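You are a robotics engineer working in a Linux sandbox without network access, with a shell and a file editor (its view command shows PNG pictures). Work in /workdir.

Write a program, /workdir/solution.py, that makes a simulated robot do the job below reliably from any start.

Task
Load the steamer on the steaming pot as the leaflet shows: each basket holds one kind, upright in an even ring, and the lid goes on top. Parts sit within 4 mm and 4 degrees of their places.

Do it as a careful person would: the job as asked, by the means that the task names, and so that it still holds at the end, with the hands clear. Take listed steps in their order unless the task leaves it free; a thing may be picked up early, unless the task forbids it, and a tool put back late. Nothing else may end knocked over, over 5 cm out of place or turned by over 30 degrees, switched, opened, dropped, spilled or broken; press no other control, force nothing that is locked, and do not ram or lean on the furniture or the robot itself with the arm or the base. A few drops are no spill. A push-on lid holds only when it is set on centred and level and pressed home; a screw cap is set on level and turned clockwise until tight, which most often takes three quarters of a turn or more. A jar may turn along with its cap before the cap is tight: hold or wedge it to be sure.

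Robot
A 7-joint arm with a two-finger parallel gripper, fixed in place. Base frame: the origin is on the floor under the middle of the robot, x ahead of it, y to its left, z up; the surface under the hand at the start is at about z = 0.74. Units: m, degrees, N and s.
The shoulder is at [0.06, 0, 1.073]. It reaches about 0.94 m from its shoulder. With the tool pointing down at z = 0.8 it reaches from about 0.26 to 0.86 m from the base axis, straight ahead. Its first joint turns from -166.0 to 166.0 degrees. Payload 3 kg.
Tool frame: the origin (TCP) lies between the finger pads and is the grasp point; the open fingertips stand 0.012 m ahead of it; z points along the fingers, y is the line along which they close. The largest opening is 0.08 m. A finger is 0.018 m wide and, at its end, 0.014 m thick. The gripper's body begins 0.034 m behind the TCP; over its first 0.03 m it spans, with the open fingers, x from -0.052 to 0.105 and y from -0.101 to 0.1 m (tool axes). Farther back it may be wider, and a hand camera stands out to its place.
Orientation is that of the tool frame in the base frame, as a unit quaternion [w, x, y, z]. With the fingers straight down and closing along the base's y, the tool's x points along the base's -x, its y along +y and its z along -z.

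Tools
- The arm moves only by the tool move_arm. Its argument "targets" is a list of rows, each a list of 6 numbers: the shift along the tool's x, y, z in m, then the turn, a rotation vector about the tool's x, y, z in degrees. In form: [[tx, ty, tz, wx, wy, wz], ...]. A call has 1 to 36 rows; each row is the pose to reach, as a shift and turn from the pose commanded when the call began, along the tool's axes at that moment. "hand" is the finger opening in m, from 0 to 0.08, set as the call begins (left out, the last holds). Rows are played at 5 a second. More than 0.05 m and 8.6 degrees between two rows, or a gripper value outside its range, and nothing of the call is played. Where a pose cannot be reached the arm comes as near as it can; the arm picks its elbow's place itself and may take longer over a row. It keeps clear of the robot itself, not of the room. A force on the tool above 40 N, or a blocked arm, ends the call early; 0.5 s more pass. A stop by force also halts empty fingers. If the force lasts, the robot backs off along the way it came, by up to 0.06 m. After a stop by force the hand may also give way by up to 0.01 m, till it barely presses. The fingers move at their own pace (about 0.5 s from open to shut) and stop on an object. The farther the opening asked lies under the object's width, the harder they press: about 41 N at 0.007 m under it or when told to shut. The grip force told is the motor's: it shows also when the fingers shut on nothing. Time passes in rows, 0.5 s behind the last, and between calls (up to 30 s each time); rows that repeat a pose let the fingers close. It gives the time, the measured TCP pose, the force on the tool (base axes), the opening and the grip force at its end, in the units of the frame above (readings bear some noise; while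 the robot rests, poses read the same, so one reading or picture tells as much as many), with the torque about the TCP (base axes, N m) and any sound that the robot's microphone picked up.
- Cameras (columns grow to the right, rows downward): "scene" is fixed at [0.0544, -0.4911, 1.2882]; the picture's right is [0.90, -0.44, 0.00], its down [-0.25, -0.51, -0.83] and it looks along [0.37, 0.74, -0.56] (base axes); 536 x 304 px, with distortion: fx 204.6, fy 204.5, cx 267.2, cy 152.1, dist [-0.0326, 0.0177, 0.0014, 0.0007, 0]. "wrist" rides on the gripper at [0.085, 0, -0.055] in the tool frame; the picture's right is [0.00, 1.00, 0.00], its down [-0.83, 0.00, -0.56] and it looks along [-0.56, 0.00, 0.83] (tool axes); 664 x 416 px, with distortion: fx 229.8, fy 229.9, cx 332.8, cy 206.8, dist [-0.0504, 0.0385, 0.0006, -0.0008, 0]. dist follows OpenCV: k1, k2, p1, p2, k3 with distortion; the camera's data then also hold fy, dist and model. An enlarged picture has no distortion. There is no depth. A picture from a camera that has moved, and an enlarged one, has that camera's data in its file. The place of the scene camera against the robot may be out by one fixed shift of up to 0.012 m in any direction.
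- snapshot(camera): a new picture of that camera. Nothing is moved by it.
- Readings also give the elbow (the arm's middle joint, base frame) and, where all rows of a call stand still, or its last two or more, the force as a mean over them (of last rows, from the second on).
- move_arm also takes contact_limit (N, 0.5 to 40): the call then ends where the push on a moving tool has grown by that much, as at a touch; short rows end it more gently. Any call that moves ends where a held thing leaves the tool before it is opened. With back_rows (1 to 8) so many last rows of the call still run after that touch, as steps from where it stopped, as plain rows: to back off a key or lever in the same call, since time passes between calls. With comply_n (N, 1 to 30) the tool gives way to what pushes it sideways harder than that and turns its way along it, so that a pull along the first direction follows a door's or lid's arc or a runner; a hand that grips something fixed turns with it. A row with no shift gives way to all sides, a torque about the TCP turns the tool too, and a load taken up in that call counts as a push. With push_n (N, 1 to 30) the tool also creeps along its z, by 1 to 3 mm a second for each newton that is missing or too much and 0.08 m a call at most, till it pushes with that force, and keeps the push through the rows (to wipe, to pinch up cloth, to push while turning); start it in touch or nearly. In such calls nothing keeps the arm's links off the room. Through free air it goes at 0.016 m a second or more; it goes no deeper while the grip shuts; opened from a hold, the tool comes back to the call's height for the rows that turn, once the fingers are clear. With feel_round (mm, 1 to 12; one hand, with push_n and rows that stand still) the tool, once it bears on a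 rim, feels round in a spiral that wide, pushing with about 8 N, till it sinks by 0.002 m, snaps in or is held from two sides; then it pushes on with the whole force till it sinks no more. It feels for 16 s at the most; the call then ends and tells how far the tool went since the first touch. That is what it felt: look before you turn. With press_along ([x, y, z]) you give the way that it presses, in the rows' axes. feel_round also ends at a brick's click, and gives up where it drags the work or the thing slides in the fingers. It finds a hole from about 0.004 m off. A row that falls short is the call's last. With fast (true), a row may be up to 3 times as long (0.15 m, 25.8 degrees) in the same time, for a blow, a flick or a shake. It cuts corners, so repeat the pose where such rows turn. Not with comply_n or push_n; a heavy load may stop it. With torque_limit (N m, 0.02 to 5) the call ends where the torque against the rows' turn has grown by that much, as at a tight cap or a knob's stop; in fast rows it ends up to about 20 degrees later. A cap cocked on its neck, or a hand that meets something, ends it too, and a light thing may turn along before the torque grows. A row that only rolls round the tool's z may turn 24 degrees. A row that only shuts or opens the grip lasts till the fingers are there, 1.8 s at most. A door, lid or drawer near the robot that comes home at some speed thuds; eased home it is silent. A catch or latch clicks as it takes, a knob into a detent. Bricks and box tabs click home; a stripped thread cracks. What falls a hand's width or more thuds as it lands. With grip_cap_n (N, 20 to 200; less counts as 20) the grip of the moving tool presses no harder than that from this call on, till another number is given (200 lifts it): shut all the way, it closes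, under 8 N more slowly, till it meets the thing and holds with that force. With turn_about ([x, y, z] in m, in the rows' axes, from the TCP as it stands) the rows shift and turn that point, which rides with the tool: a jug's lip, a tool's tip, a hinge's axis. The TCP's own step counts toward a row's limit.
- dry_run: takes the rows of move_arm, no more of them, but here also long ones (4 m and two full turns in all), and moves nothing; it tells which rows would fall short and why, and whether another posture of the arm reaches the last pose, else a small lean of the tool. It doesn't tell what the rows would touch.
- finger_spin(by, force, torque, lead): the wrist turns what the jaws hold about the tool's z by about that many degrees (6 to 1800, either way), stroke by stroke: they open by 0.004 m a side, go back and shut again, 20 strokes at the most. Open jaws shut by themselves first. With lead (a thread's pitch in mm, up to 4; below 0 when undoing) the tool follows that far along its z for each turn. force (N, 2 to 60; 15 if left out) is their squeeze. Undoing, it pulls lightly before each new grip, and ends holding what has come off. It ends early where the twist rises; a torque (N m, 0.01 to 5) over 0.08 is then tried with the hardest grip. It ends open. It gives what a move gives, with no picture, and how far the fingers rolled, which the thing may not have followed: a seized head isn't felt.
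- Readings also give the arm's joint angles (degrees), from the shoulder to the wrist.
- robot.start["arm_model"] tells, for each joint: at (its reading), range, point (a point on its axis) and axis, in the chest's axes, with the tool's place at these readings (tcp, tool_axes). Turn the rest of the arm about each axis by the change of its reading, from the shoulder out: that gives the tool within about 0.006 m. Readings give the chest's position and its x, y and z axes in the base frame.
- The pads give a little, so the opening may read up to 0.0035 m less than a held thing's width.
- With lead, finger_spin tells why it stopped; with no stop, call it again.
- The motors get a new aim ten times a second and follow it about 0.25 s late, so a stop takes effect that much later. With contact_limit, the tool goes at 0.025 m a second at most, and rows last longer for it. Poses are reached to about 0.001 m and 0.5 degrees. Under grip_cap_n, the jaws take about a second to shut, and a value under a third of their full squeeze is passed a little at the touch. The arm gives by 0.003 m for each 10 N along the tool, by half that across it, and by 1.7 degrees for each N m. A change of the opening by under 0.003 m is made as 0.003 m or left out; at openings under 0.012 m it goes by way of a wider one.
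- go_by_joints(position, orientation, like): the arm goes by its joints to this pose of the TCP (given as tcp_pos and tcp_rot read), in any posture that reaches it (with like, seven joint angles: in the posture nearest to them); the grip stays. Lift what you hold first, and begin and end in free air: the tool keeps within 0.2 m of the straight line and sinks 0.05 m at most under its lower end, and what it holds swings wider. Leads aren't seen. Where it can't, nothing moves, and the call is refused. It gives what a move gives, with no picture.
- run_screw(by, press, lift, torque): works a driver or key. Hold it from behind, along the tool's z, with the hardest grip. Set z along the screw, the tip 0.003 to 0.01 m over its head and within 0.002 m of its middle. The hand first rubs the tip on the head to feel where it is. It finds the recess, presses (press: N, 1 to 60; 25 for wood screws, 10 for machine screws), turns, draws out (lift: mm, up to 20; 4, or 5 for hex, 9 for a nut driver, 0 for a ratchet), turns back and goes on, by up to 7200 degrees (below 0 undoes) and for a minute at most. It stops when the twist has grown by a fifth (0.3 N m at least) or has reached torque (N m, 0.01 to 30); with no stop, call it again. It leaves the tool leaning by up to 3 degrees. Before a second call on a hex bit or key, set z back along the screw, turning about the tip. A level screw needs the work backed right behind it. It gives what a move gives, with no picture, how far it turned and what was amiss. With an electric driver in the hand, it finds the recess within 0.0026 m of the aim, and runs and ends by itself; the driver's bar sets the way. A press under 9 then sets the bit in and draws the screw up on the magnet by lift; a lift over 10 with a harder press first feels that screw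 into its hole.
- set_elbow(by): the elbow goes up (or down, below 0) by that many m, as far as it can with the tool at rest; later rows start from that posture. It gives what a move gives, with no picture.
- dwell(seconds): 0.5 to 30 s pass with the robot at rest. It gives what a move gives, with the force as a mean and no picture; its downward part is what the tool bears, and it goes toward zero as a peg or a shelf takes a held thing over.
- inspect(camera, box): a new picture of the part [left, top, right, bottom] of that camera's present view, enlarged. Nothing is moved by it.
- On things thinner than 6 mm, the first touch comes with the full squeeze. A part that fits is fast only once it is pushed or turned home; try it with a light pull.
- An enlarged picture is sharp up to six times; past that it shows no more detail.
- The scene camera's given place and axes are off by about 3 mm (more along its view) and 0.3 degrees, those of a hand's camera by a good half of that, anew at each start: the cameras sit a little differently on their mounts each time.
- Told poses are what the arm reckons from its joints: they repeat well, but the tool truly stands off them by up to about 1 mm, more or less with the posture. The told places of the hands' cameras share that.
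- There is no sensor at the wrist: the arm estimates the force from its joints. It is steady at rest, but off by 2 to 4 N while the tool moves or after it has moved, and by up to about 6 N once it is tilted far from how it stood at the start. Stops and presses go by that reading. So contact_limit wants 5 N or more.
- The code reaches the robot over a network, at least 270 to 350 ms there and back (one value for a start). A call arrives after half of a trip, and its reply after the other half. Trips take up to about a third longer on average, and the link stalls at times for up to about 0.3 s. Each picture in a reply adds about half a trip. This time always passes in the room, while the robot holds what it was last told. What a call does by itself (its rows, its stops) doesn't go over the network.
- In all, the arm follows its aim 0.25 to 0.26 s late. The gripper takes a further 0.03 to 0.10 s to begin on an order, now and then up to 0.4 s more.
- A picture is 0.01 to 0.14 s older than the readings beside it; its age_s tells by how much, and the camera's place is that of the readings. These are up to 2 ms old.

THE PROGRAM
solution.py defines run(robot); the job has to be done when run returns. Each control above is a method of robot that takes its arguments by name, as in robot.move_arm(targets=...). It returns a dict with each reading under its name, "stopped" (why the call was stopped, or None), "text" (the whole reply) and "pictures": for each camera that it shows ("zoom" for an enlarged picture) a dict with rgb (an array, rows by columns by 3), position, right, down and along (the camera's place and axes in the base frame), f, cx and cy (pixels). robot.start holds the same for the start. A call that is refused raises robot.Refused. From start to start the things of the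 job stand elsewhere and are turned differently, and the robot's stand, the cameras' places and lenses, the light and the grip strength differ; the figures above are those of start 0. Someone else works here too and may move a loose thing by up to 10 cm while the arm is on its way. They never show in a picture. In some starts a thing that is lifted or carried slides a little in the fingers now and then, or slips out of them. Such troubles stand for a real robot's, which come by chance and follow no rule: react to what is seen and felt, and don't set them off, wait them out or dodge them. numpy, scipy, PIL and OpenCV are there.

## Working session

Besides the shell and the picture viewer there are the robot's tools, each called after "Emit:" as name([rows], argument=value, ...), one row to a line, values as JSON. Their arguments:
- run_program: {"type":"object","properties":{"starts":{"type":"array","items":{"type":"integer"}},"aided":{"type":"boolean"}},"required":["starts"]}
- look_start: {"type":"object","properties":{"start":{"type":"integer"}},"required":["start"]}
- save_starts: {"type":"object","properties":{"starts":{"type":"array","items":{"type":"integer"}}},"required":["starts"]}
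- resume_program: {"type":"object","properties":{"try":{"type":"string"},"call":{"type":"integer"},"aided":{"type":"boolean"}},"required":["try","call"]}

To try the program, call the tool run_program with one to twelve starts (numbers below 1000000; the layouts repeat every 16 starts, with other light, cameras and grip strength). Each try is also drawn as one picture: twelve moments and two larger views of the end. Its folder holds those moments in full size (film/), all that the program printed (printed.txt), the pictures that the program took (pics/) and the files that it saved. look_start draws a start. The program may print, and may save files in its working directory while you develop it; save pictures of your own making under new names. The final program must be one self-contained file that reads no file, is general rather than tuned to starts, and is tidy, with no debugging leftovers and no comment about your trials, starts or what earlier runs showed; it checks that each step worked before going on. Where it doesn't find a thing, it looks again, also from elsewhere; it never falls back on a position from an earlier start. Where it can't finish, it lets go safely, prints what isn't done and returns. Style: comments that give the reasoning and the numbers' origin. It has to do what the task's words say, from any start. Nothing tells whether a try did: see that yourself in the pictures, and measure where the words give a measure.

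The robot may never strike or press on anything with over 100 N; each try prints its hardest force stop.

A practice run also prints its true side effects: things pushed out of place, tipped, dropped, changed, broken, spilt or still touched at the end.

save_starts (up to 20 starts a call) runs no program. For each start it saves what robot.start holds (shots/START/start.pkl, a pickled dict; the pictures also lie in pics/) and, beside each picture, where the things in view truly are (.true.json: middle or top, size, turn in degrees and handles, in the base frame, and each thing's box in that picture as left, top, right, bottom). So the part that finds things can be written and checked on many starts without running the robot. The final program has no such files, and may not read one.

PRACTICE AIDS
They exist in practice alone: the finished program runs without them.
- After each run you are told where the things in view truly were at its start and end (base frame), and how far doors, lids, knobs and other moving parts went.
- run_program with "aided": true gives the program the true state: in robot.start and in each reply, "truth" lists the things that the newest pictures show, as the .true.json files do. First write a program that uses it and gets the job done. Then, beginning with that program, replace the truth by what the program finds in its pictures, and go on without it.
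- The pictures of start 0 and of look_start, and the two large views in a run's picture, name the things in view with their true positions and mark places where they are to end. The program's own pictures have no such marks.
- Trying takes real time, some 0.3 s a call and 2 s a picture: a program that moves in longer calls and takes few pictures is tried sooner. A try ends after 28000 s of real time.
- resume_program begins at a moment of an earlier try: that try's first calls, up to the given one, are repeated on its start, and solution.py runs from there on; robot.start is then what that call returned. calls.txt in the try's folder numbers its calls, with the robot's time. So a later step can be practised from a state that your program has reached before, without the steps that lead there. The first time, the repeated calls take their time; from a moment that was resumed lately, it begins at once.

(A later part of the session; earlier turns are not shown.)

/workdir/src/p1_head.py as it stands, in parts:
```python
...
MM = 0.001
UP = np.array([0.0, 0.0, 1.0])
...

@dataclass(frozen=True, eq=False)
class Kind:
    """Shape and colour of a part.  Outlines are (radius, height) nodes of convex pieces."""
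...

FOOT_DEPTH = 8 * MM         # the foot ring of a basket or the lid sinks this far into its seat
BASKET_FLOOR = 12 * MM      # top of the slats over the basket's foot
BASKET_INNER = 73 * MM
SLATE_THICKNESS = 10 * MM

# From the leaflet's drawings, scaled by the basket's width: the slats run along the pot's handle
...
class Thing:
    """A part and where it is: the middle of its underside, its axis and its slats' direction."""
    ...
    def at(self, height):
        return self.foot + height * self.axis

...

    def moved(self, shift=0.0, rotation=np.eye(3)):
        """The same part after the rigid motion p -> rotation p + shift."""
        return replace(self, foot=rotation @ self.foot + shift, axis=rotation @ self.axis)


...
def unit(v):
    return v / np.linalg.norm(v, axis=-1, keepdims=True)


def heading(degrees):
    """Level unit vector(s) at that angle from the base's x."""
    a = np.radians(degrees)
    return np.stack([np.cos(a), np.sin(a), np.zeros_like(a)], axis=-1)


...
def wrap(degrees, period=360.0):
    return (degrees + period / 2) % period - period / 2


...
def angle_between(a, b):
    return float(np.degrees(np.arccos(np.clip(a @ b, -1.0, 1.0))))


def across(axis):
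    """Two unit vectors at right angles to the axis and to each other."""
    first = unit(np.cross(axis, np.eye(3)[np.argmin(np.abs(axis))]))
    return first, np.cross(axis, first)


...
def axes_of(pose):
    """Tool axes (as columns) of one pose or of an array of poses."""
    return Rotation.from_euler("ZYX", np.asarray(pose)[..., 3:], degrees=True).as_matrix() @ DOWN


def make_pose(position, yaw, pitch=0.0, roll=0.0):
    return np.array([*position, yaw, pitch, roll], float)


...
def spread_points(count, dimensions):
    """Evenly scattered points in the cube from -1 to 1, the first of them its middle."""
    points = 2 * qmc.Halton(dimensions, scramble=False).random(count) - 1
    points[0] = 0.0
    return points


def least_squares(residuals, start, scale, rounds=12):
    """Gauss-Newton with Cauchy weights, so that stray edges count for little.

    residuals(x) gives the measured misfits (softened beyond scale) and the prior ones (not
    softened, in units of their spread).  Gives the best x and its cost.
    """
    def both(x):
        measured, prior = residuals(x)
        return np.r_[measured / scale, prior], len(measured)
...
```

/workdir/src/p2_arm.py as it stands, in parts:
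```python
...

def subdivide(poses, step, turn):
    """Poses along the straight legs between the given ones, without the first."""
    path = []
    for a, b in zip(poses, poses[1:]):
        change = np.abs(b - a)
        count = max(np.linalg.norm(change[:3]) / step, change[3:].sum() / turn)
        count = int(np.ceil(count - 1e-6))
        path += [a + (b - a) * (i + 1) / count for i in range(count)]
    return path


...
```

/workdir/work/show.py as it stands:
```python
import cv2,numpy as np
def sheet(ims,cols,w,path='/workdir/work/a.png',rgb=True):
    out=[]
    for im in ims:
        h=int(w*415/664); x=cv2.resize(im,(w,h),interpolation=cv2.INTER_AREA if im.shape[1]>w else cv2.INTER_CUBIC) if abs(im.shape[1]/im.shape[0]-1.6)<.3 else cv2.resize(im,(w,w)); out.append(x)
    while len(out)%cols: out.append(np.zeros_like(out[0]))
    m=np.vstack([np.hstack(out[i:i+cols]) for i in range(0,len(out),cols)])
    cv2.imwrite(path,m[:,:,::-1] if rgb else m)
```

View /workdir/work/a.png

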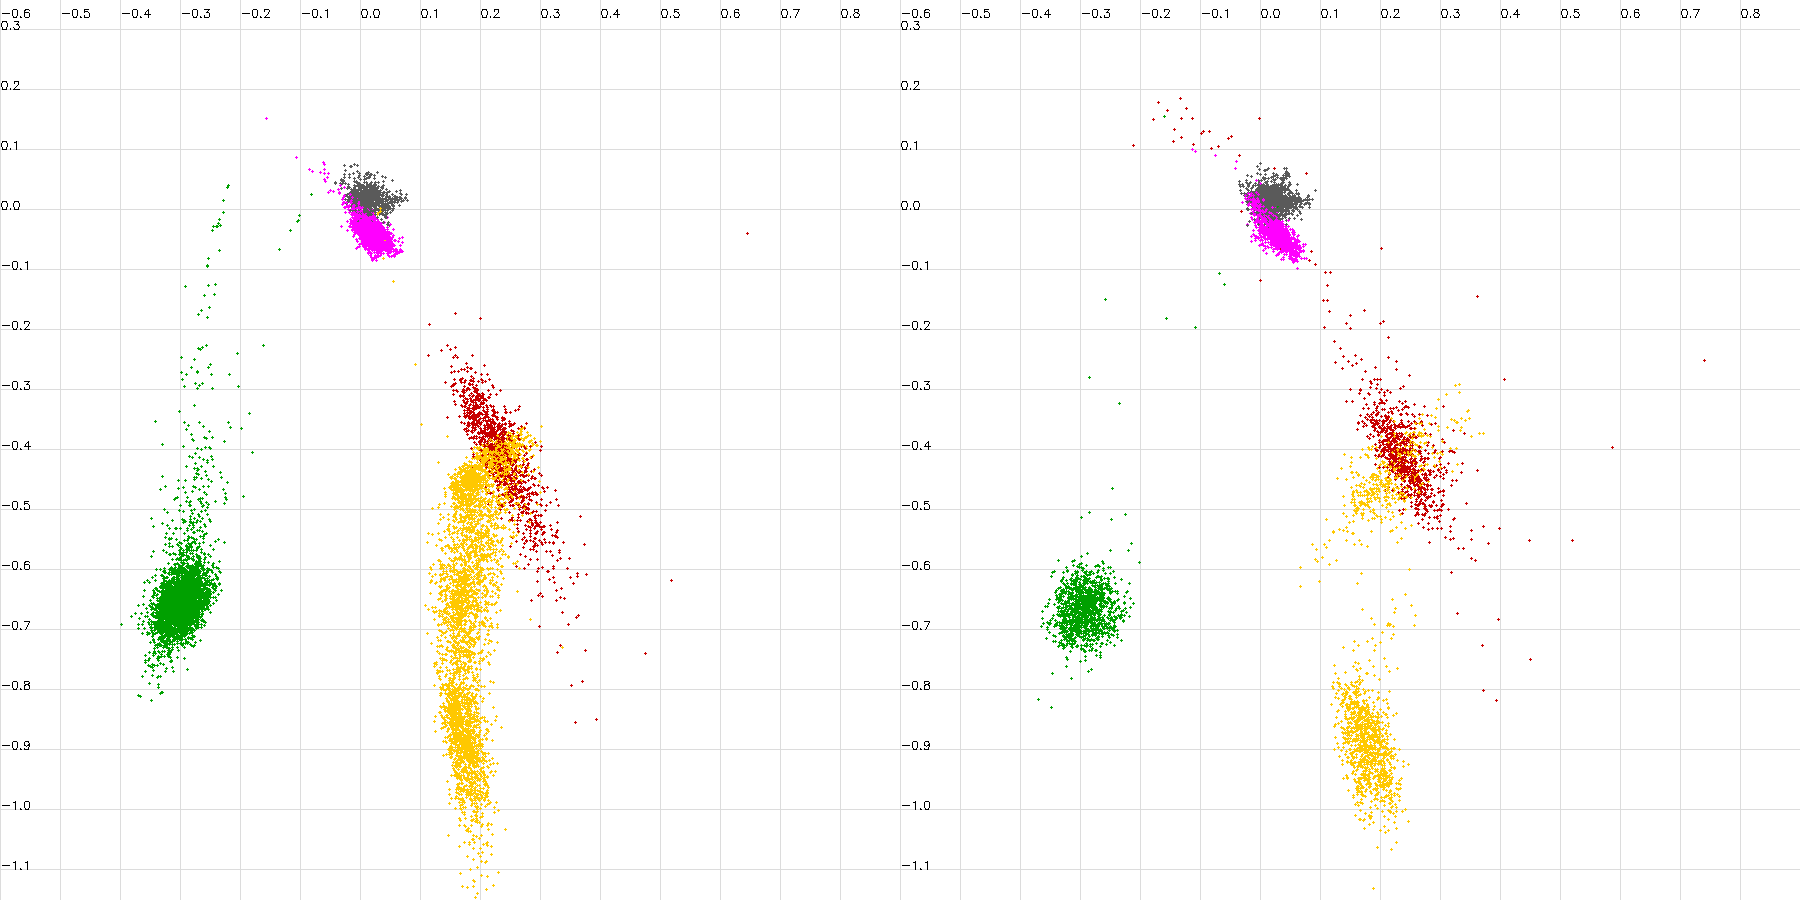

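```bash
cd /workdir && python3 - <<'E'
s=open('src/p1_head.py').read()
a=s.index('@dataclass(frozen=True, eq=False)\nclass Kind'); b=s.index('FOOT_DEPTH =')
s=s[:a]+'''@dataclass(frozen=True)
class Colour:
    """A material's (log red/green, log blue/green), which runs along a line as the light varies."""
    start: tuple
    end: tuple
    spread: float
    darkest: float = 0.0    # least log brightness; it tells neutral things from black ones

    def likeness(self, seen):
        """From 0 to 1, for samples of (log brightness, log red/green, log blue/green)."""
        line = np.subtract(self.end, self.start)
        off = seen[..., 1:] - self.start
        off = off - np.clip(off @ line / (line @ line), 0, 1)[..., None] * line
        like = 1 / (1 + ((off ** 2).sum(axis=-1) / self.spread ** 2) ** 2)
        return np.nan_to_num(like * np.clip((seen[..., 0] - self.darkest) / 0.3, 0, 1))


# Colours as the wrist camera shows them once its cast is taken out against the blue table top.
TABLE_HUE = (-0.19, 0.18)
TABLE = Colour((-0.15, 0.14), (-0.28, 0.27), 0.06)
SLATE = Colour((-0.02, 0.04), (-0.07, 0.09), 0.05)
STEEL = Colour((-0.02, 0.05), (0.05, 0.0), 0.08, darkest=4.0)
DOUGH = Colour((-0.02, 0.02), (0.08, -0.12), 0.08, darkest=4.3)
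BAMBOO = Colour((0.14, -0.26), (0.36, -0.60), 0.10)
FILLING = Colour((0.14, -0.52), (0.32, -0.33), 0.10)


@dataclass(frozen=True, eq=False)
class Kind:
    """Shape and colour of a part, which is a solid of revolution about its axis."""
    name: str
    colour: Colour
    radius: float
    height: float
    solid: np.ndarray       # rings (inner and outer radius, bottom, top) that the hand must avoid
    outline: tuple = ()     # a dumpling's convex pieces, as (radius, height) nodes
    rims: tuple = ()        # circles (radius, height, +1 for an outer edge or -1 for an inner one)
    waist: float = 0.0      # height of a dumpling's widest part
    grip: float = 0.0       # opening that holds a dumpling with about 2 N


def mm(*rows):
    return np.array(rows, float) * MM


# Sizes are measured on enlarged pictures of the parts.  Soft food keeps a dent from 7 N on; the
# grips press with a third of that, which is still several times a dumpling's weight.
WHITE = Kind("white bun", DOUGH, 21 * MM, 32 * MM, mm((0, 21, 0, 21), (0, 13, 0, 32)),
             outline=(mm((15, 0), (19, 4), (21, 10), (20, 16), (16.5, 22), (11, 27), (6, 29.5)),
                      mm((6, 29), (4.7, 32))),
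             waist=11 * MM, grip=37 * MM)
GREEN = Kind("green dumpling", Colour((-0.29, -0.55), (-0.24, -0.90), 0.15), 19 * MM, 29 * MM,
             mm((0, 19, 0, 19), (0, 12, 0, 29)),
             outline=(mm((13.5, 0), (17.2, 3.6), (19, 9), (18, 14.5), (15, 20), (10, 24.5), (5.4, 26.7)),
                      mm((5.4, 26.3), (4.2, 29))),
             waist=10.5 * MM, grip=34 * MM)
YELLOW = Kind("yellow dumpling", Colour((0.15, -0.74), (0.26, -1.35), 0.10), 15.5 * MM, 31 * MM,
              mm((0, 15.5, 0, 31)),
              outline=(mm((12, 0), (14.6, 4), (15.3, 12), (15, 18), (13.7, 23)),
                       mm((13.7, 23), (15, 28), (4, 31))),
              waist=12 * MM, grip=28 * MM)
POT = Kind("pot", STEEL, 82 * MM, 60 * MM, mm((0, 76, 0, 60), (0, 82, 54, 60)),
           rims=((81.6 * MM, 59.5 * MM, 1),))
BASKET = Kind("basket", BAMBOO, 79 * MM, 56 * MM, mm((73, 79, 0, 56), (0, 79, 0, 12)),
              rims=((72.8 * MM, 56 * MM, -1), (78.5 * MM, 56 * MM, 1)))
LID = Kind("lid", BAMBOO, 81 * MM, 58 * MM, mm((0, 81, 0, 26), (0, 55, 0, 34), (0, 14, 0, 58)),
           rims=((80.5 * MM, 22 * MM, 1),))
DUMPLINGS = (WHITE, GREEN, YELLOW)

'''+s[b:]
s=s.replace('''def least_squares(''','''def search(score, centre, spans, count=600, rounds=4):
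    """The best of ever narrower scatters about a centre; score takes all trials at once."""
    centre, spans = np.array(centre, float), np.array(spans, float)
    scatter = spread_points(count, len(centre))
    for _ in range(rounds):
        trials = centre + spans * scatter
        centre = trials[np.argmax(score(trials))]
        spans = spans * min(0.5, 3 * count ** (-1 / len(centre)))
    return centre


def least_squares(''')
s=s.replace('''    def moved(self,''','''    def circle(self, radius, height, count):
        """Points of a circle about the axis, and the outward direction at each."""
        first, second = across(self.axis)
        outward = heading(np.arange(count) * 360 / count)[:, :2] @ [first, second]
        return self.at(height) + radius * outward, outward

    def nudged(self, change):
        """The same part, shifted by three numbers and tipped about its middle by two more."""
        first, second = across(self.axis)
        axis = unit(self.axis + change[3] * first + change[4] * second)
        return replace(self, axis=axis, foot=self.middle + change[:3] - 0.45 * self.kind.height * axis)

    def moved(self,''')
open('src/p1_head.py','w').write(s)
E
cat > src/p3_see.py <<'E'
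# ---------------------------------------------------------------------------------------------
# Measuring parts in pictures
# ---------------------------------------------------------------------------------------------

def log_colours(rgb):
    """(log brightness, log red/green, log blue/green); adding 8 keeps the grain of black quiet."""
    smooth = cv2.GaussianBlur(np.asarray(rgb, np.float32), (0, 0), 0.7) + 8
    logs = np.log(smooth)
    return np.dstack([np.log(smooth.mean(axis=2)), logs[..., 0] - logs[..., 1],
                      logs[..., 2] - logs[..., 1]])


def look_up(image, pixels):
    """Interpolated values at (column, row) places of any array shape; NaN outside the image."""
    flat = np.clip(pixels.reshape(-1, 2), -9, 9999).astype(np.float32)
    grid = np.pad(flat, ((0, -len(flat) % 1024), (0, 0))).reshape(-1, 1024, 2)
    values = cv2.remap(image, grid, None, cv2.INTER_LINEAR, borderValue=(np.nan,) * 3)
    return values.reshape(-1, *image.shape[2:])[:len(flat)].reshape(*pixels.shape[:-1],
                                                                    *image.shape[2:])


class Picture:
    """A picture of the wrist camera, with the place from which it was taken."""

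    def __init__(self, data, pose):
        self.pose = pose
        self.colours = log_colours(data["rgb"])
        self.told_origin = np.array(data["position"], float)
        left, _, right = np.linalg.svd([data["right"], data["down"], data["along"]])
        self.told_axes = left @ right
        self.origin, self.axes = self.told_origin, self.told_axes
        self.focal = np.array([data["f"], data.get("fy", data["f"])])
        self.centre = np.array([data["cx"], data["cy"]])
        self.lens = data.get("dist", np.zeros(5))

    def remount(self, mount):
        """Allow for the camera sitting off its told place: a shift and a turn in tool axes."""
        tool = axes_of(self.pose)
        self.origin = self.told_origin + tool @ mount[:3]
        self.axes = self.told_axes @ Rotation.from_rotvec(tool @ mount[3:]).as_matrix().T

    def project(self, points):
        local = (points - self.origin) @ self.axes.T
        flat = np.clip(local[..., :2] / np.maximum(local[..., 2:], 1e-4), -3, 3)
        k1, k2, p1, p2, k3 = self.lens
        x, y = flat[..., 0], flat[..., 1]
        r2 = np.minimum(x * x + y * y, 3.5)         # a little more than in the picture's corners
        gain = 1 + r2 * (k1 + r2 * (k2 + r2 * k3))
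        bent = np.stack([x * gain + 2 * p1 * x * y + p2 * (r2 + 2 * x * x),
                         y * gain + 2 * p2 * x * y + p1 * (r2 + 2 * y * y)], axis=-1)
        return self.centre + self.focal * bent

    def sample(self, points):
        return look_up(self.colours, self.project(points))

    def hide_hand(self, opening):
        """Blank the fingers and the gripper's front, which could pass for white or grey parts."""
        hidden = np.zeros(self.colours.shape[:2], np.uint8)
        for piece in hand_pieces(opening)[:5]:
            points = self.pose[:3] + piece[piece[:, 2] > -45 * MM] @ axes_of(self.pose).T
            cv2.fillConvexPoly(hidden, cv2.convexHull(self.project(points).astype(np.int32)), 1)
        self.colours[cv2.dilate(hidden, np.ones((15, 15))) > 0] = np.nan


def edge_strength(colour, face, beyond):
    """Contrast from a face of that colour to what lies beyond.  Rims and buns face the light, so
    only a fall in brightness counts."""
    change = np.nan_to_num(face - beyond)
    change[..., 0] = 0.5 * np.maximum(change[..., 0], 0)
    return np.linalg.norm(change, axis=-1) * colour.likeness(face)


def find_edges(picture, colour, starts, directions, length):
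    """Up to three edges along each line that runs out from a face of that colour.

    Gives their places, for the lines that have any; a line's best edge fills its unused slots.
    """
    along = np.arange(0, length, 0.25 * MM)
    points = starts[:, None] + along[:, None] * directions[:, None]
    seen = picture.sample(points)
    strength = edge_strength(colour, seen[:, :-5], seen[:, 5:])
    strength = cv2.GaussianBlur(strength, (5, 1), 1.0)
    peaks = np.where(strength == cv2.dilate(strength, np.ones((1, 7))), strength, 0)
    peaks[:, [0, -1]] = 0
    order = np.argsort(-peaks, axis=1)[:, :3]
    heights = np.take_along_axis(peaks, order, axis=1)
    # The grain alone gives strengths of up to 0.03.
    order = np.where(heights > np.maximum(0.04, 0.35 * heights[:, :1]), order, order[:, :1])
    found = heights[:, 0] > 0.04
    places = starts[:, None] + (along[order] + 0.625 * MM)[..., None] * directions[:, None]
    return places[found], found


def nearest(misfits):
    """For each line, the misfit of the edge that suits best."""
    return np.take_along_axis(misfits, np.abs(misfits).argmin(axis=1)[:, None], axis=1)[:, 0]


class Silhouette:
    """The edges round a dumpling in one picture, on a plane that faces the camera."""
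    LINES = 72
    NORMALS = heading(np.arange(0, 360, 3.0))[:, :2].T
    RING = heading(np.arange(0, 360, 10.0))[:, :2]

    def __init__(self, picture, guess):
        self.origin, self.lines = picture.origin, self.LINES
        self.distance = np.linalg.norm(guess.middle - self.origin)
        self.sight = unit(guess.middle - self.origin)
        self.plane = np.array(across(self.sight))
        outward = heading(np.arange(self.LINES) * 360 / self.LINES)[:, :2] @ self.plane
        radius = guess.kind.radius
        places, _ = find_edges(picture, guess.kind.colour, guess.middle + 0.25 * radius * outward,
                               outward, 1.1 * radius + 10 * MM)
        self.reach = self.flatten(places) @ self.NORMALS

    def flatten(self, points):
        rays = points - self.origin
        return rays @ self.plane.T * (self.distance / (rays @ self.sight))[..., None]

    def misfits(self, thing):
        """How far outside the dumpling's outline the edges lie."""
        ring = self.RING @ across(thing.axis)
        gaps = []
        for piece in thing.kind.outline:
            points = thing.foot + piece[:, 1, None, None] * thing.axis + piece[:, 0, None, None] * ring
            outline = (self.flatten(points.reshape(-1, 3)) @ self.NORMALS).max(axis=0)
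            gaps.append((self.reach - outline).max(axis=-1))
        return nearest(np.min(gaps, axis=0))


class Rim:
    """The edges along one circle of the pot, a basket or the lid in one picture."""
    LINES = 120

    def __init__(self, picture, guess, rim, width):
        self.picture, self.rim = picture, rim
        points, outward, normals = self.lines_of(picture, guess, rim, self.LINES)
        self.lines = int(np.isfinite(picture.sample(points)[:, 0]).sum())
        places, found = find_edges(picture, guess.kind.colour, points - width * normals, normals,
                                   2 * width)
        self.rays = (places - picture.origin) @ picture.axes.T
        self.shortening = np.abs((outward * normals).sum(axis=1))[found, None]

    @staticmethod
    def lines_of(picture, thing, rim, count):
        """Points of the circle, and the directions off its face as the camera sees them."""
        radius, height, side = rim
        points, outward = thing.circle(radius, height, count)
        normals = unit(np.cross(np.cross(thing.axis, outward), points - picture.origin))
        return points, outward, side * normals * np.sign((normals * outward).sum(axis=1))[:, None]

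    def misfits(self, thing):
        """How far outside the circle the edges lie, square to the line of sight."""
        radius, height, _ = self.rim
        rays = self.rays @ self.picture.axes
        start = self.picture.origin - thing.at(height)
        hits = start - rays * ((start @ thing.axis) / (rays @ thing.axis))[..., None]
        return nearest((np.linalg.norm(hits, axis=-1) - radius) * self.shortening)


def fit(edge_sets, guess, prior, scale):
    """The pose that suits the edges and the prior misfits best, and its cost."""
    def residuals(change):
        thing = guess.nudged(change)
        return np.concatenate([edges.misfits(thing) for edges in edge_sets]), prior(thing)

    change, cost = least_squares(residuals, np.zeros(5), scale)
    return guess.nudged(change), cost


def agreement(edge_sets, thing):
    """The share of lines with an edge within 1 mm of where the part has it, in the worst view."""
    return min((np.abs(edges.misfits(thing)) < 1 * MM).sum() / max(edges.lines, 1)
               for edges in edge_sets)


def near(guess, shift, tip):
    """Prior misfits for a pose within about that shift and that many degrees of a guess."""
    return lambda thing: np.r_[(thing.middle - guess.middle) / shift,
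                               (thing.axis - guess.axis) / np.radians(tip)]


def fit_dumpling(pictures, guess, prior):
    """Follow a dumpling from a guess that is out by up to half its radius."""
    thing = guess
    for scale in (3 * MM, 1.2 * MM, 0.5 * MM):
        edge_sets = [Silhouette(picture, thing) for picture in pictures]
        thing, _ = fit(edge_sets, thing, prior, scale)
    return thing, agreement(edge_sets, thing)


def wrong_way_up(pictures, thing):
    """The open dumpling's outline is nearly the same both ways up, but its filling shows on top."""
    if thing.kind is not YELLOW:
        return 0.0
    wrong = 0.0
    for picture in pictures:
        facing = unit(picture.origin - thing.middle) @ thing.axis
        height, colour = (28 * MM, FILLING) if facing > 0 else (0.0, YELLOW.colour)
        like = colour.likeness(picture.sample(thing.circle(6 * MM, height, 12)[0])).mean()
        wrong += np.clip(2 * abs(facing), 0, 1) * (1 - like)
    return wrong


def find_dumpling(pictures, guess):
    """A dumpling's pose in two or more pictures, whichever way it lies."""
    standing = Thing(guess.kind, guess.middle - 0.45 * guess.kind.height * UP, UP)
    standing, _ = fit_dumpling(pictures, standing, near(standing, 10 * MM, 0.3))
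    edge_sets = [Silhouette(picture, standing) for picture in pictures]

    def cost(thing, scale):
        misfits = np.concatenate([edges.misfits(thing) for edges in edge_sets])
        return np.log1p((misfits / scale) ** 2).mean() + 0.5 * wrong_way_up(pictures, thing)

    heights, turns = spread_points(200, 2).T
    axes = heading(180 * turns) * np.sqrt(1 - heights ** 2)[:, None] + heights[:, None] * UP
    trials = [Thing(guess.kind, standing.middle - 0.45 * guess.kind.height * axis, axis)
              for axis in axes]
    starts = []
    for trial in sorted(trials, key=lambda thing: cost(thing, 1.5 * MM)):
        if len(starts) < 5 and all(angle_between(trial.axis, s.axis) > 35 for s in starts):
            starts.append(trial)
    fits = [fit(edge_sets, start, near(start, 10 * MM, 60), 0.7 * MM)[0] for start in starts]
    best = min(fits, key=lambda thing: cost(thing, 0.5 * MM))
    if best.tilt < UPRIGHT or cost(standing, 0.5 * MM) < cost(best, 0.5 * MM) + 0.05:
        return standing, agreement(edge_sets, standing)
    return fit_dumpling(pictures, best, near(best, 10 * MM, 60))


def find_round(pictures, guess, shift, tip):
    """The pose of the pot, a basket or the lid, within that shift (x, y, z) and tip of a guess."""
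    kind = guess.kind
    lines = [(picture, *Rim.lines_of(picture, guess, rim, 40))
             for picture in pictures for rim in kind.rims]
    tips = np.array(across(guess.axis))

    def score(changes):
        # The same small motions as in nudged, for all trials at once.
        turns = np.cross(guess.axis, changes[:, 3:] @ tips)[:, None]
        total = 0.0
        for picture, points, _, normals in lines:
            moved = points + changes[:, None, :3] + np.cross(turns, points - guess.middle)
            strength = edge_strength(kind.colour, picture.sample(moved - 1.5 * MM * normals),
                                     picture.sample(moved + 1.5 * MM * normals))
            total = total + np.minimum(strength, 0.25).mean(axis=1)
        return total

    thing = guess.nudged(search(score, np.zeros(5), np.r_[shift, np.radians([tip, tip])], 2500))
    for width, scale in ((4 * MM, 1 * MM), (2.5 * MM, 0.4 * MM)):
        edge_sets = [Rim(picture, thing, rim, width) for picture in pictures for rim in kind.rims]
        thing, _ = fit(edge_sets, thing, near(guess, np.asarray(shift) / 4, tip / 4), scale)
    return thing, agreement(edge_sets, thing)


def slat_direction(pictures, basket):
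    """The bearing of a basket's slats (either way along them), and how plainly they show."""
    grid = np.mgrid[-56:57, -56:57].reshape(2, -1).T * MM
    grid = grid[np.linalg.norm(grid, axis=1) < 56 * MM]
    level = unit(np.eye(3)[:2] - basket.axis[:2, None] * basket.axis)
    points = basket.at(BASKET_FLOOR) + grid @ level
    views = []
    for picture in pictures:
        rays = picture.origin - points
        at_rim = points + rays * ((BASKET.height - BASKET_FLOOR) / (rays @ basket.axis))[:, None]
        brightness = picture.sample(points)[:, 0]
        seen = np.isfinite(brightness) & (
            np.linalg.norm(at_rim - basket.at(BASKET.height), axis=1) < BASKET_INNER - 3 * MM)
        if seen.any():
            views.append((grid[seen], brightness[seen] - brightness[seen].mean()))

    def stripes(turns):
        waves = 2j * np.pi / SLAT_PITCH * heading(turns[:, 0] + 90)[:, :2].T
        return sum((np.abs(shade @ np.exp(where @ waves)) + np.abs(shade @ np.exp(2 * where @ waves)))
                   / len(grid) for where, shade in views) + 0 * turns[:, 0]

    turn = search(stripes, [0.0], [90.0], count=64, rounds=3)
    return turn[0], stripes(turn[None])[0] / len(pictures)


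def handle_direction(pictures, pot):
    """The bearing of the pot's handle bars: each is a U whose legs stand out square to it."""
    legs = [(side * HANDLE_HALF_LENGTH, out) for side in (-1, 1) for out in mm(88, 91, 94, 97)]
    legs = np.array(legs + [(-x, -y) for x, y in legs])

    def on_steel(turns):
        along, out = heading(turns), heading(turns + 90)
        points = pot.at(HANDLE_HEIGHT) + legs[:, :1] * along + legs[:, 1:] * out
        total = 0.0
        for picture in pictures:
            for side in (-1, 1):        # the bars are 6.5 mm thick
                strength = edge_strength(STEEL, picture.sample(points + side * 2.2 * MM * along),
                                         picture.sample(points + side * 4.4 * MM * along))
                total = total + np.minimum(strength, 0.3).mean(axis=1)
        return total

    return search(on_steel, [0.0], [90.0], count=512, rounds=2)[0]


def calibrate(pictures, pot):
    """The camera's error on its mount and the pot's place, from views of its rim from all sides.

    The mount is out by about 1.7 mm and 0.17 degrees, and the table is within about 2 mm of its
    told height.  The edges of one picture share the arm's own error, so the priors weigh more
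    than these spreads alone would make them.
    """
    mount = np.zeros(6)
    for picture in pictures:
        picture.remount(mount)
    edge_sets = [Rim(picture, find_round([picture], pot, mm(12, 12, 4), 0.2)[0], POT.rims[0], 3 * MM)
                 for picture in pictures]

    def residuals(x):
        for picture in pictures:
            picture.remount(x[3:])
        thing = pot.moved(x[:3])
        prior = np.r_[(thing.foot[2] - TABLE_HEIGHT) / (2 * MM), x[3:6] / (1.7 * MM),
                      x[6:] / np.radians(0.17)]
        return np.concatenate([edges.misfits(thing) for edges in edge_sets]), 3 * prior

    x = np.zeros(9)
    for scale in (3 * MM, 0.6 * MM):
        x, _ = least_squares(residuals, x, scale, rounds=25)
    residuals(x)
    return x[3:], pot.moved(x[:3]), agreement(edge_sets, pot.moved(x[:3]))


E
python3 - <<'E'
s=open('/workdir/src/p1_head.py').read()
s=s.replace('''SLATE_THICKNESS = 10 * MM
''','''SLAT_PITCH = 14 * MM
HANDLE_HEIGHT = 42 * MM
HANDLE_HALF_LENGTH = 22 * MM
SLATE_THICKNESS = 10 * MM
TABLE_HEIGHT = 0.74         # as told; the pot's rim gives the exact figure
UPRIGHT = 12.0              # a dumpling on level ground either stands or leans far more than this
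''')
open('/workdir/src/p1_head.py','w').write(s)
s=open('/workdir/src/p2_arm.py').read()
s=s.replace('''def subdivide(''','''def block(x, y, z, spacing):
    """Points over the faces of a box with these ranges, all in mm."""
    sides = [np.linspace(low, high, int(np.ceil((high - low) / spacing)) + 1) for low, high in (x, y, z)]
    points = np.stack(np.meshgrid(*sides), axis=-1).reshape(-1, 3)
    return points[((points == points.min(axis=0)) | (points == points.max(axis=0))).any(axis=1)] * MM


def hand_pieces(opening):
    """Points over the hand in tool axes, from the task's figures and from pictures of it."""
    tip = block((-9.5, 9.5), (0, 14), (-5, 12), 7)
    root = block((-10.5, 10.5), (0, 14), (-35, -5), 7)
    root[:, 1] += np.interp(root[:, 2], mm(-21, -5), mm(12, 0))     # it bends outward
    fingers = [(piece + [0, opening / 2, 0]) * [1, side, 1] for piece in (tip, root) for side in (-1, 1)]
    neck = np.vstack([Thing(POT, np.zeros(3), UP).circle(50 * MM, z, 12)[0]
                      for z in mm(-110, -140, -170, -200, -230, -260)])
    return [*fingers, block((-21, 21), (-103, 103), (-100, -35), 14),
            block((-53, -25), (-25, 25), (-90, -40), 14),
            block((25, 112), (-20, 20), (-85, -42), 14), neck]


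def subdivide(''')
open('/workdir/src/p2_arm.py','w').write(s)
E
cat > work/h.py <<'E'
import sys,pickle,time,glob,os; sys.path.insert(0,'/workdir/work')
from show import sheet
for _f in sorted(glob.glob('/workdir/src/p*.py')): exec(compile(open(_f).read(),_f,'exec'))
np.set_printoptions(precision=2,suppress=True,linewidth=200)
KIND={k:v for k,v in [('steaming pot',POT),('bamboo basket',BASKET),('white bun',WHITE),('round green dumpling',GREEN),('open yellow dumpling',YELLOW)]}
def load(s,run='010'):
    log,things=pickle.load(open('/workdir/runs/%s_start%s/log.pkl'%(run,s),'rb'))
    for l in log: l['P']=Picture(l['pic'],l['pose'])
    f=np.vstack([l['P'].colours.reshape(-1,3) for l in log if l['tag']=='survey']); d=f[:,2]-f[:,1]
    cast=np.median(f[d>0.65*np.percentile(d,95)],0)[1:]-TABLE_HUE
    for l in log: l['P'].colours[...,1:]-=cast.astype(np.float32)
    return log,list(things.values())
def truth_thing(t):
    k=KIND.get(t['name'],LID); return Thing(k,np.array(t['centre'])-k.height/2*UP,UP.copy(),t['yaw'])
def draw(rgb,P,t,col=(255,0,0)):
    im=np.ascontiguousarray(rgb).copy()
    for r,h,_ in t.kind.rims:
        for p in P.project(t.circle(r,h,90)[0]): cv2.circle(im,tuple(int(round(v)) for v in p),1,col,-1)
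    for piece in t.kind.outline:
        pts=P.project(np.vstack([t.circle(r,h,36)[0] for r,h in piece])); cv2.polylines(im,[cv2.convexHull((pts*16).astype(np.int32))],True,col,1,cv2.LINE_AA,4)
    if t.kind.outline: cv2.line(im,*[tuple(int(v) for v in P.project(t.at(h))) for h in (0,t.kind.height)],(0,0,255),1)
    return im
STARTS=[0,1,3,5,6,9,10,14]
E
cat > work/t6.py <<'E'
exec(open('/workdir/work/h.py').read())
M={}
for s in STARTS:
    log,T=load(s); t=[t for t in T if 'pot' in t['name']][0]; true=truth_thing(t)
    pics=[l['P'] for l in log if l['tag']=='pot']; t0=time.time()
    mount,pot,ag=calibrate(pics,true.moved(mm(5,-6,0))); M[s]=mount
    E=[Rim(p,pot,POT.rims[0],.003) for p in pics]
    print(s,'mount',mount[:3]*1e3,np.degrees(mount[3:]),'pot err',(pot.foot-true.foot)*1e3,'ag %.2f'%ag,'med',np.array([np.median(e.misfits(pot))*1e3 for e in E]),'mad',np.array([np.median(np.abs(e.misfits(pot)))*1e3 for e in E]),'turn %.2f'%wrap(handle_direction(pics,pot)-t['yaw'],180),'%.1fs'%(time.time()-t0))
    bs=[t for t in T if 'basket' in t['name']]
    for l in log:
        l['P'].remount(mount)
        if l['tag']=='bamboo basket':
            t=min(bs,key=lambda t:np.linalg.norm(l['P'].project(np.array(t['centre']))-[332,207])); true=truth_thing(t); t0=time.time()
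            b,ag=find_round([l['P']],true.moved(mm(-7,6,0)),mm(14,14,2),0.3); tu,st=slat_direction([l['P']],b)
            print('    basket',(b.foot-true.foot)*1e3,'tilt %.2f ag %.2f'%(b.tilt,ag),[round(np.median(Rim(l['P'],b,r,.002).misfits(b))*1e3,2) for r in BASKET.rims],'slat %.2f %.2f'%(wrap(tu-t['yaw'],180),st),'%.1fs'%(time.time()-t0))
pickle.dump(M,open('work/mounts.pkl','wb'))
E
python3 work/t6.py
```

```text
0 mount [-1.22  0.28  0.52] [ 0.08 -0.    0.08] pot err [-0.39  1.24 -0.08] ag 0.98 med [ 0.12  0.13 -0.12 -0.12  0.13  0.13] mad [0.13 0.13 0.12 0.12 0.13 0.13] turn 0.12 0.6s
    basket [-2.05  0.74  1.42] tilt 0.03 ag 0.67 [np.float64(-0.62), np.float64(0.38)] slat -0.42 0.38 0.3s
    basket [-1.99  1.64 -0.98] tilt 0.05 ag 0.80 [np.float64(-0.13), np.float64(0.13)] slat 0.31 0.39 0.3s
    basket [-1.42  0.18  1.8 ] tilt 0.03 ag 0.65 [np.float64(-0.62), np.float64(0.13)] slat -0.07 0.38 0.3s
1 mount [-1.94 -0.94  2.43] [0.1  0.09 0.08] pot err [ 1.55 -0.92  0.47] ag 0.97 med [ 0.13 -0.12  0.13 -0.12  0.13 -0.12] mad [0.13 0.13 0.13 0.12 0.13 0.12] turn -0.35 0.6s
    basket [0.3  0.05 1.72] tilt 0.04 ag 0.84 [np.float64(-0.37), np.float64(0.38)] slat -0.36 0.41 0.3s
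    basket [ 0.49 -0.64  1.93] tilt 0.05 ag 0.75 [np.float64(-0.37), np.float64(0.38)] slat -0.04 0.48 0.3s
    basket [1.18 0.82 0.72] tilt 0.01 ag 0.62 [np.float64(-0.37), np.float64(0.38)] slat 0.12 0.32 0.3s
3 mount [-2.58 -0.2   1.58] [0.03 0.05 0.02] pot err [ 0.48 -0.68 -0.26] ag 0.99 med [ 0.13  0.13  0.12 -0.12  0.13 -0.12] mad [0.13 0.13 0.13 0.12 0.13 0.12] turn 0.07 0.6s
    basket [-0.02 -1.38  1.04] tilt 0.02 ag 0.68 [np.float64(-0.62), np.float64(0.38)] slat 0.13 0.37 0.3s
    basket [-0.67 -1.25 -0.32] tilt 0.02 ag 0.78 [np.float64(-0.37), np.float64(0.13)] slat 0.03 0.33 0.2s
    basket [ 0.66 -1.27  1.3 ] tilt 0.03 ag 0.61 [np.float64(-0.37), np.float64(0.38)] slat 0.45 0.29 0.3s
5 mount [-0.16  0.91  1.49] [0.06 0.11 0.05] pot err [ 0.02  0.25 -0.3 ] ag 0.98 med [ 0.12  0.13 -0.12 -0.12  0.13  0.13] mad [0.13 0.13 0.12 0.12 0.13 0.13] turn -0.55 0.6s
    basket [ 0.16 -0.99  1.55] tilt 0.02 ag 0.72 [np.float64(-0.62), np.float64(0.38)] slat 0.26 0.46 0.2s
    basket [-0.29 -0.29 -0.28] tilt 0.02 ag 0.80 [np.float64(-0.37), np.float64(0.38)] slat -0.52 0.34 0.2s
    basket [-0.05 -0.11  1.63] tilt 0.03 ag 0.62 [np.float64(-0.62), np.float64(0.38)] slat -0.13 0.30 0.3s
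6 mount [0.18 0.76 0.22] [-0.08  0.05 -0.05] pot err [1.01 0.94 0.02] ag 0.98 med [-0.12 -0.12  0.12  0.13  0.13 -0.12] mad [0.13 0.13 0.13 0.13 0.13 0.13] turn 0.56 0.6s
    basket [-0.01 -0.43  1.33] tilt 0.03 ag 0.70 [np.float64(-0.37), np.float64(0.38)] slat 0.21 0.41 0.2s
    basket [-0.68  0.98 -0.03] tilt 0.01 ag 0.80 [np.float64(-0.37), np.float64(0.38)] slat 0.10 0.35 0.2s
    basket [-0.92  0.79  0.61] tilt 0.03 ag 0.69 [np.float64(-0.37), np.float64(0.38)] slat 0.33 0.28 0.3s
9 mount [ 0.9 -0.2 -0.4] [-0.02  0.03 -0.01] pot err [-0.03  0.17 -0.31] ag 0.97 med [ 0.12  0.13 -0.12 -0.12 -0.12  0.  ] mad [0.13 0.13 0.12 0.12 0.13 0.12] turn -0.44 0.6s
    basket [ 0.31 -1.32  1.38] tilt 0.02 ag 0.68 [np.float64(-0.62), np.float64(0.38)] slat -0.11 0.43 0.3s
    basket [ 0.42  0.06 -0.53] tilt 0.02 ag 0.72 [np.float64(-0.37), np.float64(0.13)] slat -0.36 0.34 0.3s
    basket [ 0.51 -0.69  1.24] tilt 0.02 ag 0.63 [np.float64(-0.62), np.float64(0.38)] slat -0.18 0.30 0.3s
10 mount [-0.92  0.89 -0.63] [ 0.06 -0.01  0.06] pot err [ 0.32 -0.04 -0.25] ag 0.99 med [ 0.13  0.13 -0.12 -0.12  0.13  0.12] mad [0.13 0.13 0.13 0.12 0.13 0.13] turn 0.19 0.6s
    basket [-0.13 -1.34  1.3 ] tilt 0.02 ag 0.63 [np.float64(-0.62), np.float64(0.38)] slat -0.07 0.40 0.3s
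    basket [-0.35 -0.79 -0.28] tilt 0.04 ag 0.88 [np.float64(-0.37), np.float64(0.13)] slat 0.21 0.35 0.3s
    basket [ 0.38 -1.34  1.35] tilt 0.02 ag 0.63 [np.float64(-0.37), np.float64(0.38)] slat -0.23 0.30 0.3s
14 mount [ 0.39  0.35 -0.  ] [0.07 0.02 0.04] pot err [-0.25  0.84 -0.2 ] ag 0.99 med [-0.12  0.13 -0.12 -0.12  0.13  0.12] mad [0.12 0.13 0.12 0.13 0.13 0.13] turn 0.26 0.6s
    basket [-0.98 -0.16  1.08] tilt 0.03 ag 0.83 [np.float64(-0.37), np.float64(0.38)] slat -0.05 0.47 0.3s
    basket [-0.01  0.84 -0.21] tilt 0.01 ag 0.85 [np.float64(-0.13), np.float64(0.13)] slat -0.22 0.41 0.3s
    basket [-0.14 -0.71  1.09] tilt 0.03 ag 0.81 [np.float64(-0.37), np.float64(0.38)] slat -0.47 0.32 0.3s
```

```bash
cd /workdir && cat > work/t7.py <<'E'
exec(open('/workdir/work/h.py').read())
M=pickle.load(open('work/mounts.pkl','rb')); rng=np.random.default_rng(1); ims=[]; cases=[]
for s in STARTS:
    log,T=load(s)
    for l in log: l['P'].remount(M[s])
    D=[l for l in log if not isinstance(l['tag'],str)]
    for a,b in zip(D[::2],D[1::2]):
        t=[t for t in b['truth'] if t['name']==a['tag'][0] and t['centre']==a['tag'][1]]
        moved=not t
        t=t[0] if t else [t for t in a['truth'] if t['centre']==a['tag'][1]][0]
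        true=truth_thing(t); t0=time.time()
        th,ag=find_dumpling([a['P'],b['P']],true.moved(rng.uniform(-1,1,3)*5e-3))
        err=(th.at(th.kind.height/2)-t['centre'])*1e3
        cases.append((s,t,th,ag,a,b,moved))
        if t['tilt'] or ag<.8 or th.tilt>1 or np.abs(err).max()>2 or moved:
            print(s,t['name'][:12],'tilt',t['tilt'],'est %.0f'%th.tilt,'err',err,'ag %.2f'%ag,'%.1fs'%(time.time()-t0),'MOVED' if moved else '')
            ims+=[draw(l['pic']['rgb'],l['P'],th)[50:365,80:584] for l in(a,b)]
for k in DUMPLINGS:
    E=np.array([np.r_[(c[2].at(k.height/2)-c[1]['centre'])*1e3,c[3]] for c in cases if c[2].kind is k and not c[1]['tilt'] and not c[6]]); print(k.name,len(E),E.mean(0),E.std(0),E[:,3].min())
sheet(ims[:48],8,250)
pickle.dump([(s,t,th.foot,th.axis,ag,[(l['pic'],l['pose'],l['P'].colours) for l in (a,b)]) for s,t,th,ag,a,b,m in cases if not m and ag>.5],open('/tmp/cases.pkl','wb'))
E
python3 work/t7.py
```

```text
0 white bun tilt 39 est 41 err [-0.22  1.04 -0.99] ag 0.99 0.3s 
0 white bun tilt 0 est 0 err [-0.36  2.36 -0.73] ag 0.99 0.3s 
0 open yellow  tilt 90 est 88 err [ 0.49  2.13 -0.56] ag 0.83 0.4s 
1 round green  tilt 37 est 39 err [ 1.06 -1.28 -1.12] ag 1.00 0.3s 
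3 white bun tilt 27 est 30 err [-0.47 -0.32 -1.05] ag 0.97 0.3s 
5 open yellow  tilt 90 est 82 err [-0.28  0.09  0.93] ag 0.46 0.4s 
6 open yellow  tilt 90 est 77 err [-1.2  -3.9   4.49] ag 0.00 0.3s 
6 white bun tilt 0 est 0 err [-0.12  0.87 -0.28] ag 0.00 0.2s MOVED
9 white bun tilt 27 est 28 err [-0.51  0.18 -0.81] ag 1.00 0.3s 
9 round green  tilt 27 est 29 err [ 0.02 -0.21 -1.53] ag 1.00 0.3s 
9 round green  tilt 135 est 134 err [ 0.37 -1.02 -0.28] ag 0.69 0.3s 
10 white bun tilt 0 est 0 err [-2.02  0.88  0.5 ] ag 0.03 0.2s MOVED
10 round green  tilt 44 est 39 err [ 0.75  0.3  -1.3 ] ag 1.00 0.3s 
10 open yellow  tilt 90 est 88 err [ 0.08 -0.28 -0.73] ag 0.79 0.4s 
14 open yellow  tilt 90 est 92 err [ 0.3  -0.07 -0.32] ag 0.93 0.4s 
white bun 14 [ 0.01  0.37 -0.88  0.98] [0.67 0.84 0.32 0.05] 0.8055555555555556
green dumpling 13 [ 0.22  0.12 -0.6   1.  ] [0.36 0.7  0.29 0.  ] 1.0
yellow dumpling 15 [ 0.03 -0.11  0.42  0.9 ] [0.51 0.76 0.35 0.02] 0.875
```

View /workdir/work/a.png

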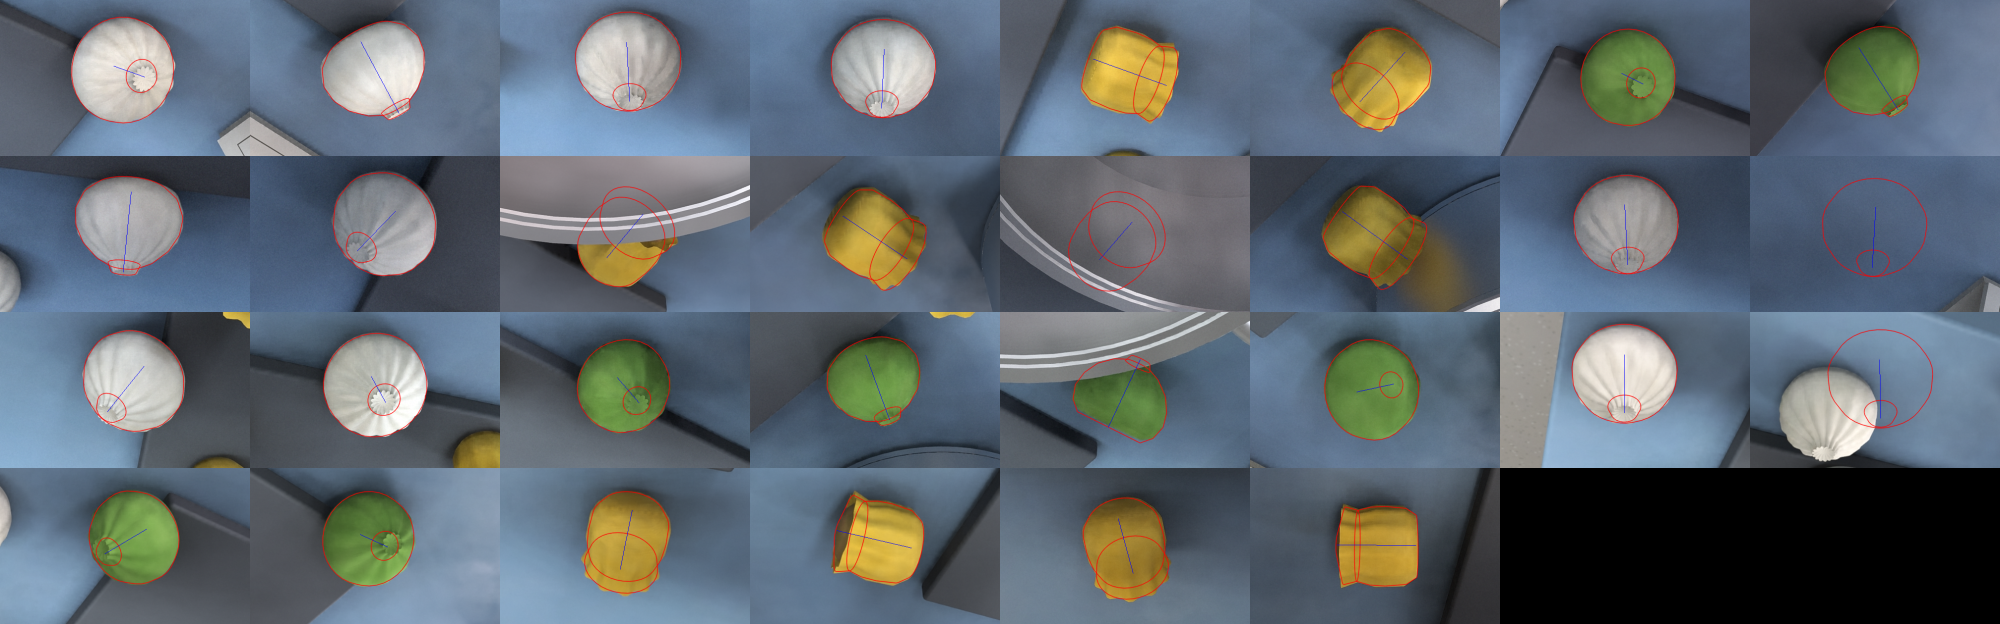

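```bash
cd /workdir && cat > work/t8.py <<'E'
exec(open('/workdir/work/h.py').read())
from scipy.optimize import least_squares as ls
M=pickle.load(open('work/mounts.pkl','rb'))
C=pickle.load(open('/tmp/cases.pkl','rb'))
for K in DUMPLINGS:
    cs=[]
    for s,t,foot,axis,ag,ps in C:
        if KIND[t['name']] is not K: continue
        P=[]
        for d,pose,col in ps: p=Picture(d,pose); p.colours=col; p.remount(M[s]); P.append(p)
        th=Thing(K,foot,axis); cs.append([t,th,[Silhouette(p,th) for p in P]])
    n0=len(K.outline[0]); x0=np.vstack(K.outline)*1e3
    def kind(x):
        x=x.reshape(-1,2).copy(); x[0,1]=0; x[-1,1]=K.height*1e3; return replace(K,outline=(x[:n0]*MM,x[n0:]*MM))
    x=x0.ravel().copy()
    def zt(t): return (t['foot_top_z'][0]+K.height/2) if not t['tilt'] else t['centre'][2]
    for it in range(8):
        k=kind(x)
        for c in cs:
            t=c[0]
            def prior(th): return np.r_[(th.at(K.height/2)[2]-zt(t))/(.05*MM if not t['tilt'] else .1*MM),(th.axis-UP)/.002 if not t['tilt'] else [(th.tilt-t['tilt'])/.3]]
            c[1]=fit(c[2],replace(c[1],kind=k),prior,.5*MM)[0]
        def res(x):
            k=kind(x); return np.r_[np.concatenate([e.misfits(replace(c[1],kind=k)) for c in cs for e in c[2]])*1e3,(x-x0.ravel())*.5]
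        x=ls(res,x,loss='soft_l1',f_scale=.5,max_nfev=6,diff_step=1e-3).x
    r=res(x); print(K.name,'mad %.2f'%np.median(np.abs(r)),[np.round(o*1e3,1).tolist() for o in kind(x).outline])
for s in STARTS:
    log,T=load(s); bs=[t for t in T if 'basket' in t['name']]
    for l in log:
        l['P'].remount(M[s])
        if l['tag']=='bamboo basket':
            t=min(bs,key=lambda t:np.linalg.norm(l['P'].project(np.array(t['centre']))-[332,207])); true=truth_thing(t)
            b,ag=find_round([l['P']],true,mm(5,5,.05),0.1)
            for i,r in enumerate(BASKET.rims): M.setdefault('r%d'%i,[]).extend(Rim(l['P'],b,r,.0025).misfits(b)*1e3)
for i in (0,1): print(np.histogram(M['r%d'%i],np.arange(-2,2.1,.25))[0])
E
time python3 work/t8.py
```

```text
white bun mad 0.19 [[[15.6, 0.0], [19.4, 3.2], [21.0, 8.3], [20.1, 15.4], [17.2, 20.5], [11.6, 25.7], [5.7, 28.6]], [[5.8, 29.0], [4.0, 32.0]]]
green dumpling mad 0.16 [[[14.5, 0.0], [17.4, 2.7], [18.9, 7.4], [18.0, 14.1], [15.1, 18.8], [11.8, 21.9], [5.3, 22.9]], [[5.5, 27.1], [2.6, 29.0]]]
yellow dumpling mad 0.22 [[[12.3, 0.0], [15.1, 4.0], [15.7, 12.5], [15.1, 17.7], [13.7, 23.0]], [[14.2, 22.6], [15.6, 27.9], [-0.0, 31.0]]]
[  0   0  18  49 175 518 976 810 215  15   0   0   0   0   0   0]
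[  0   0   0   0   1  15  33  79 293 533 568 566 409  98   0   0]
real	0m20.385s
user	0m26.099s
sys	0m0.840s
```

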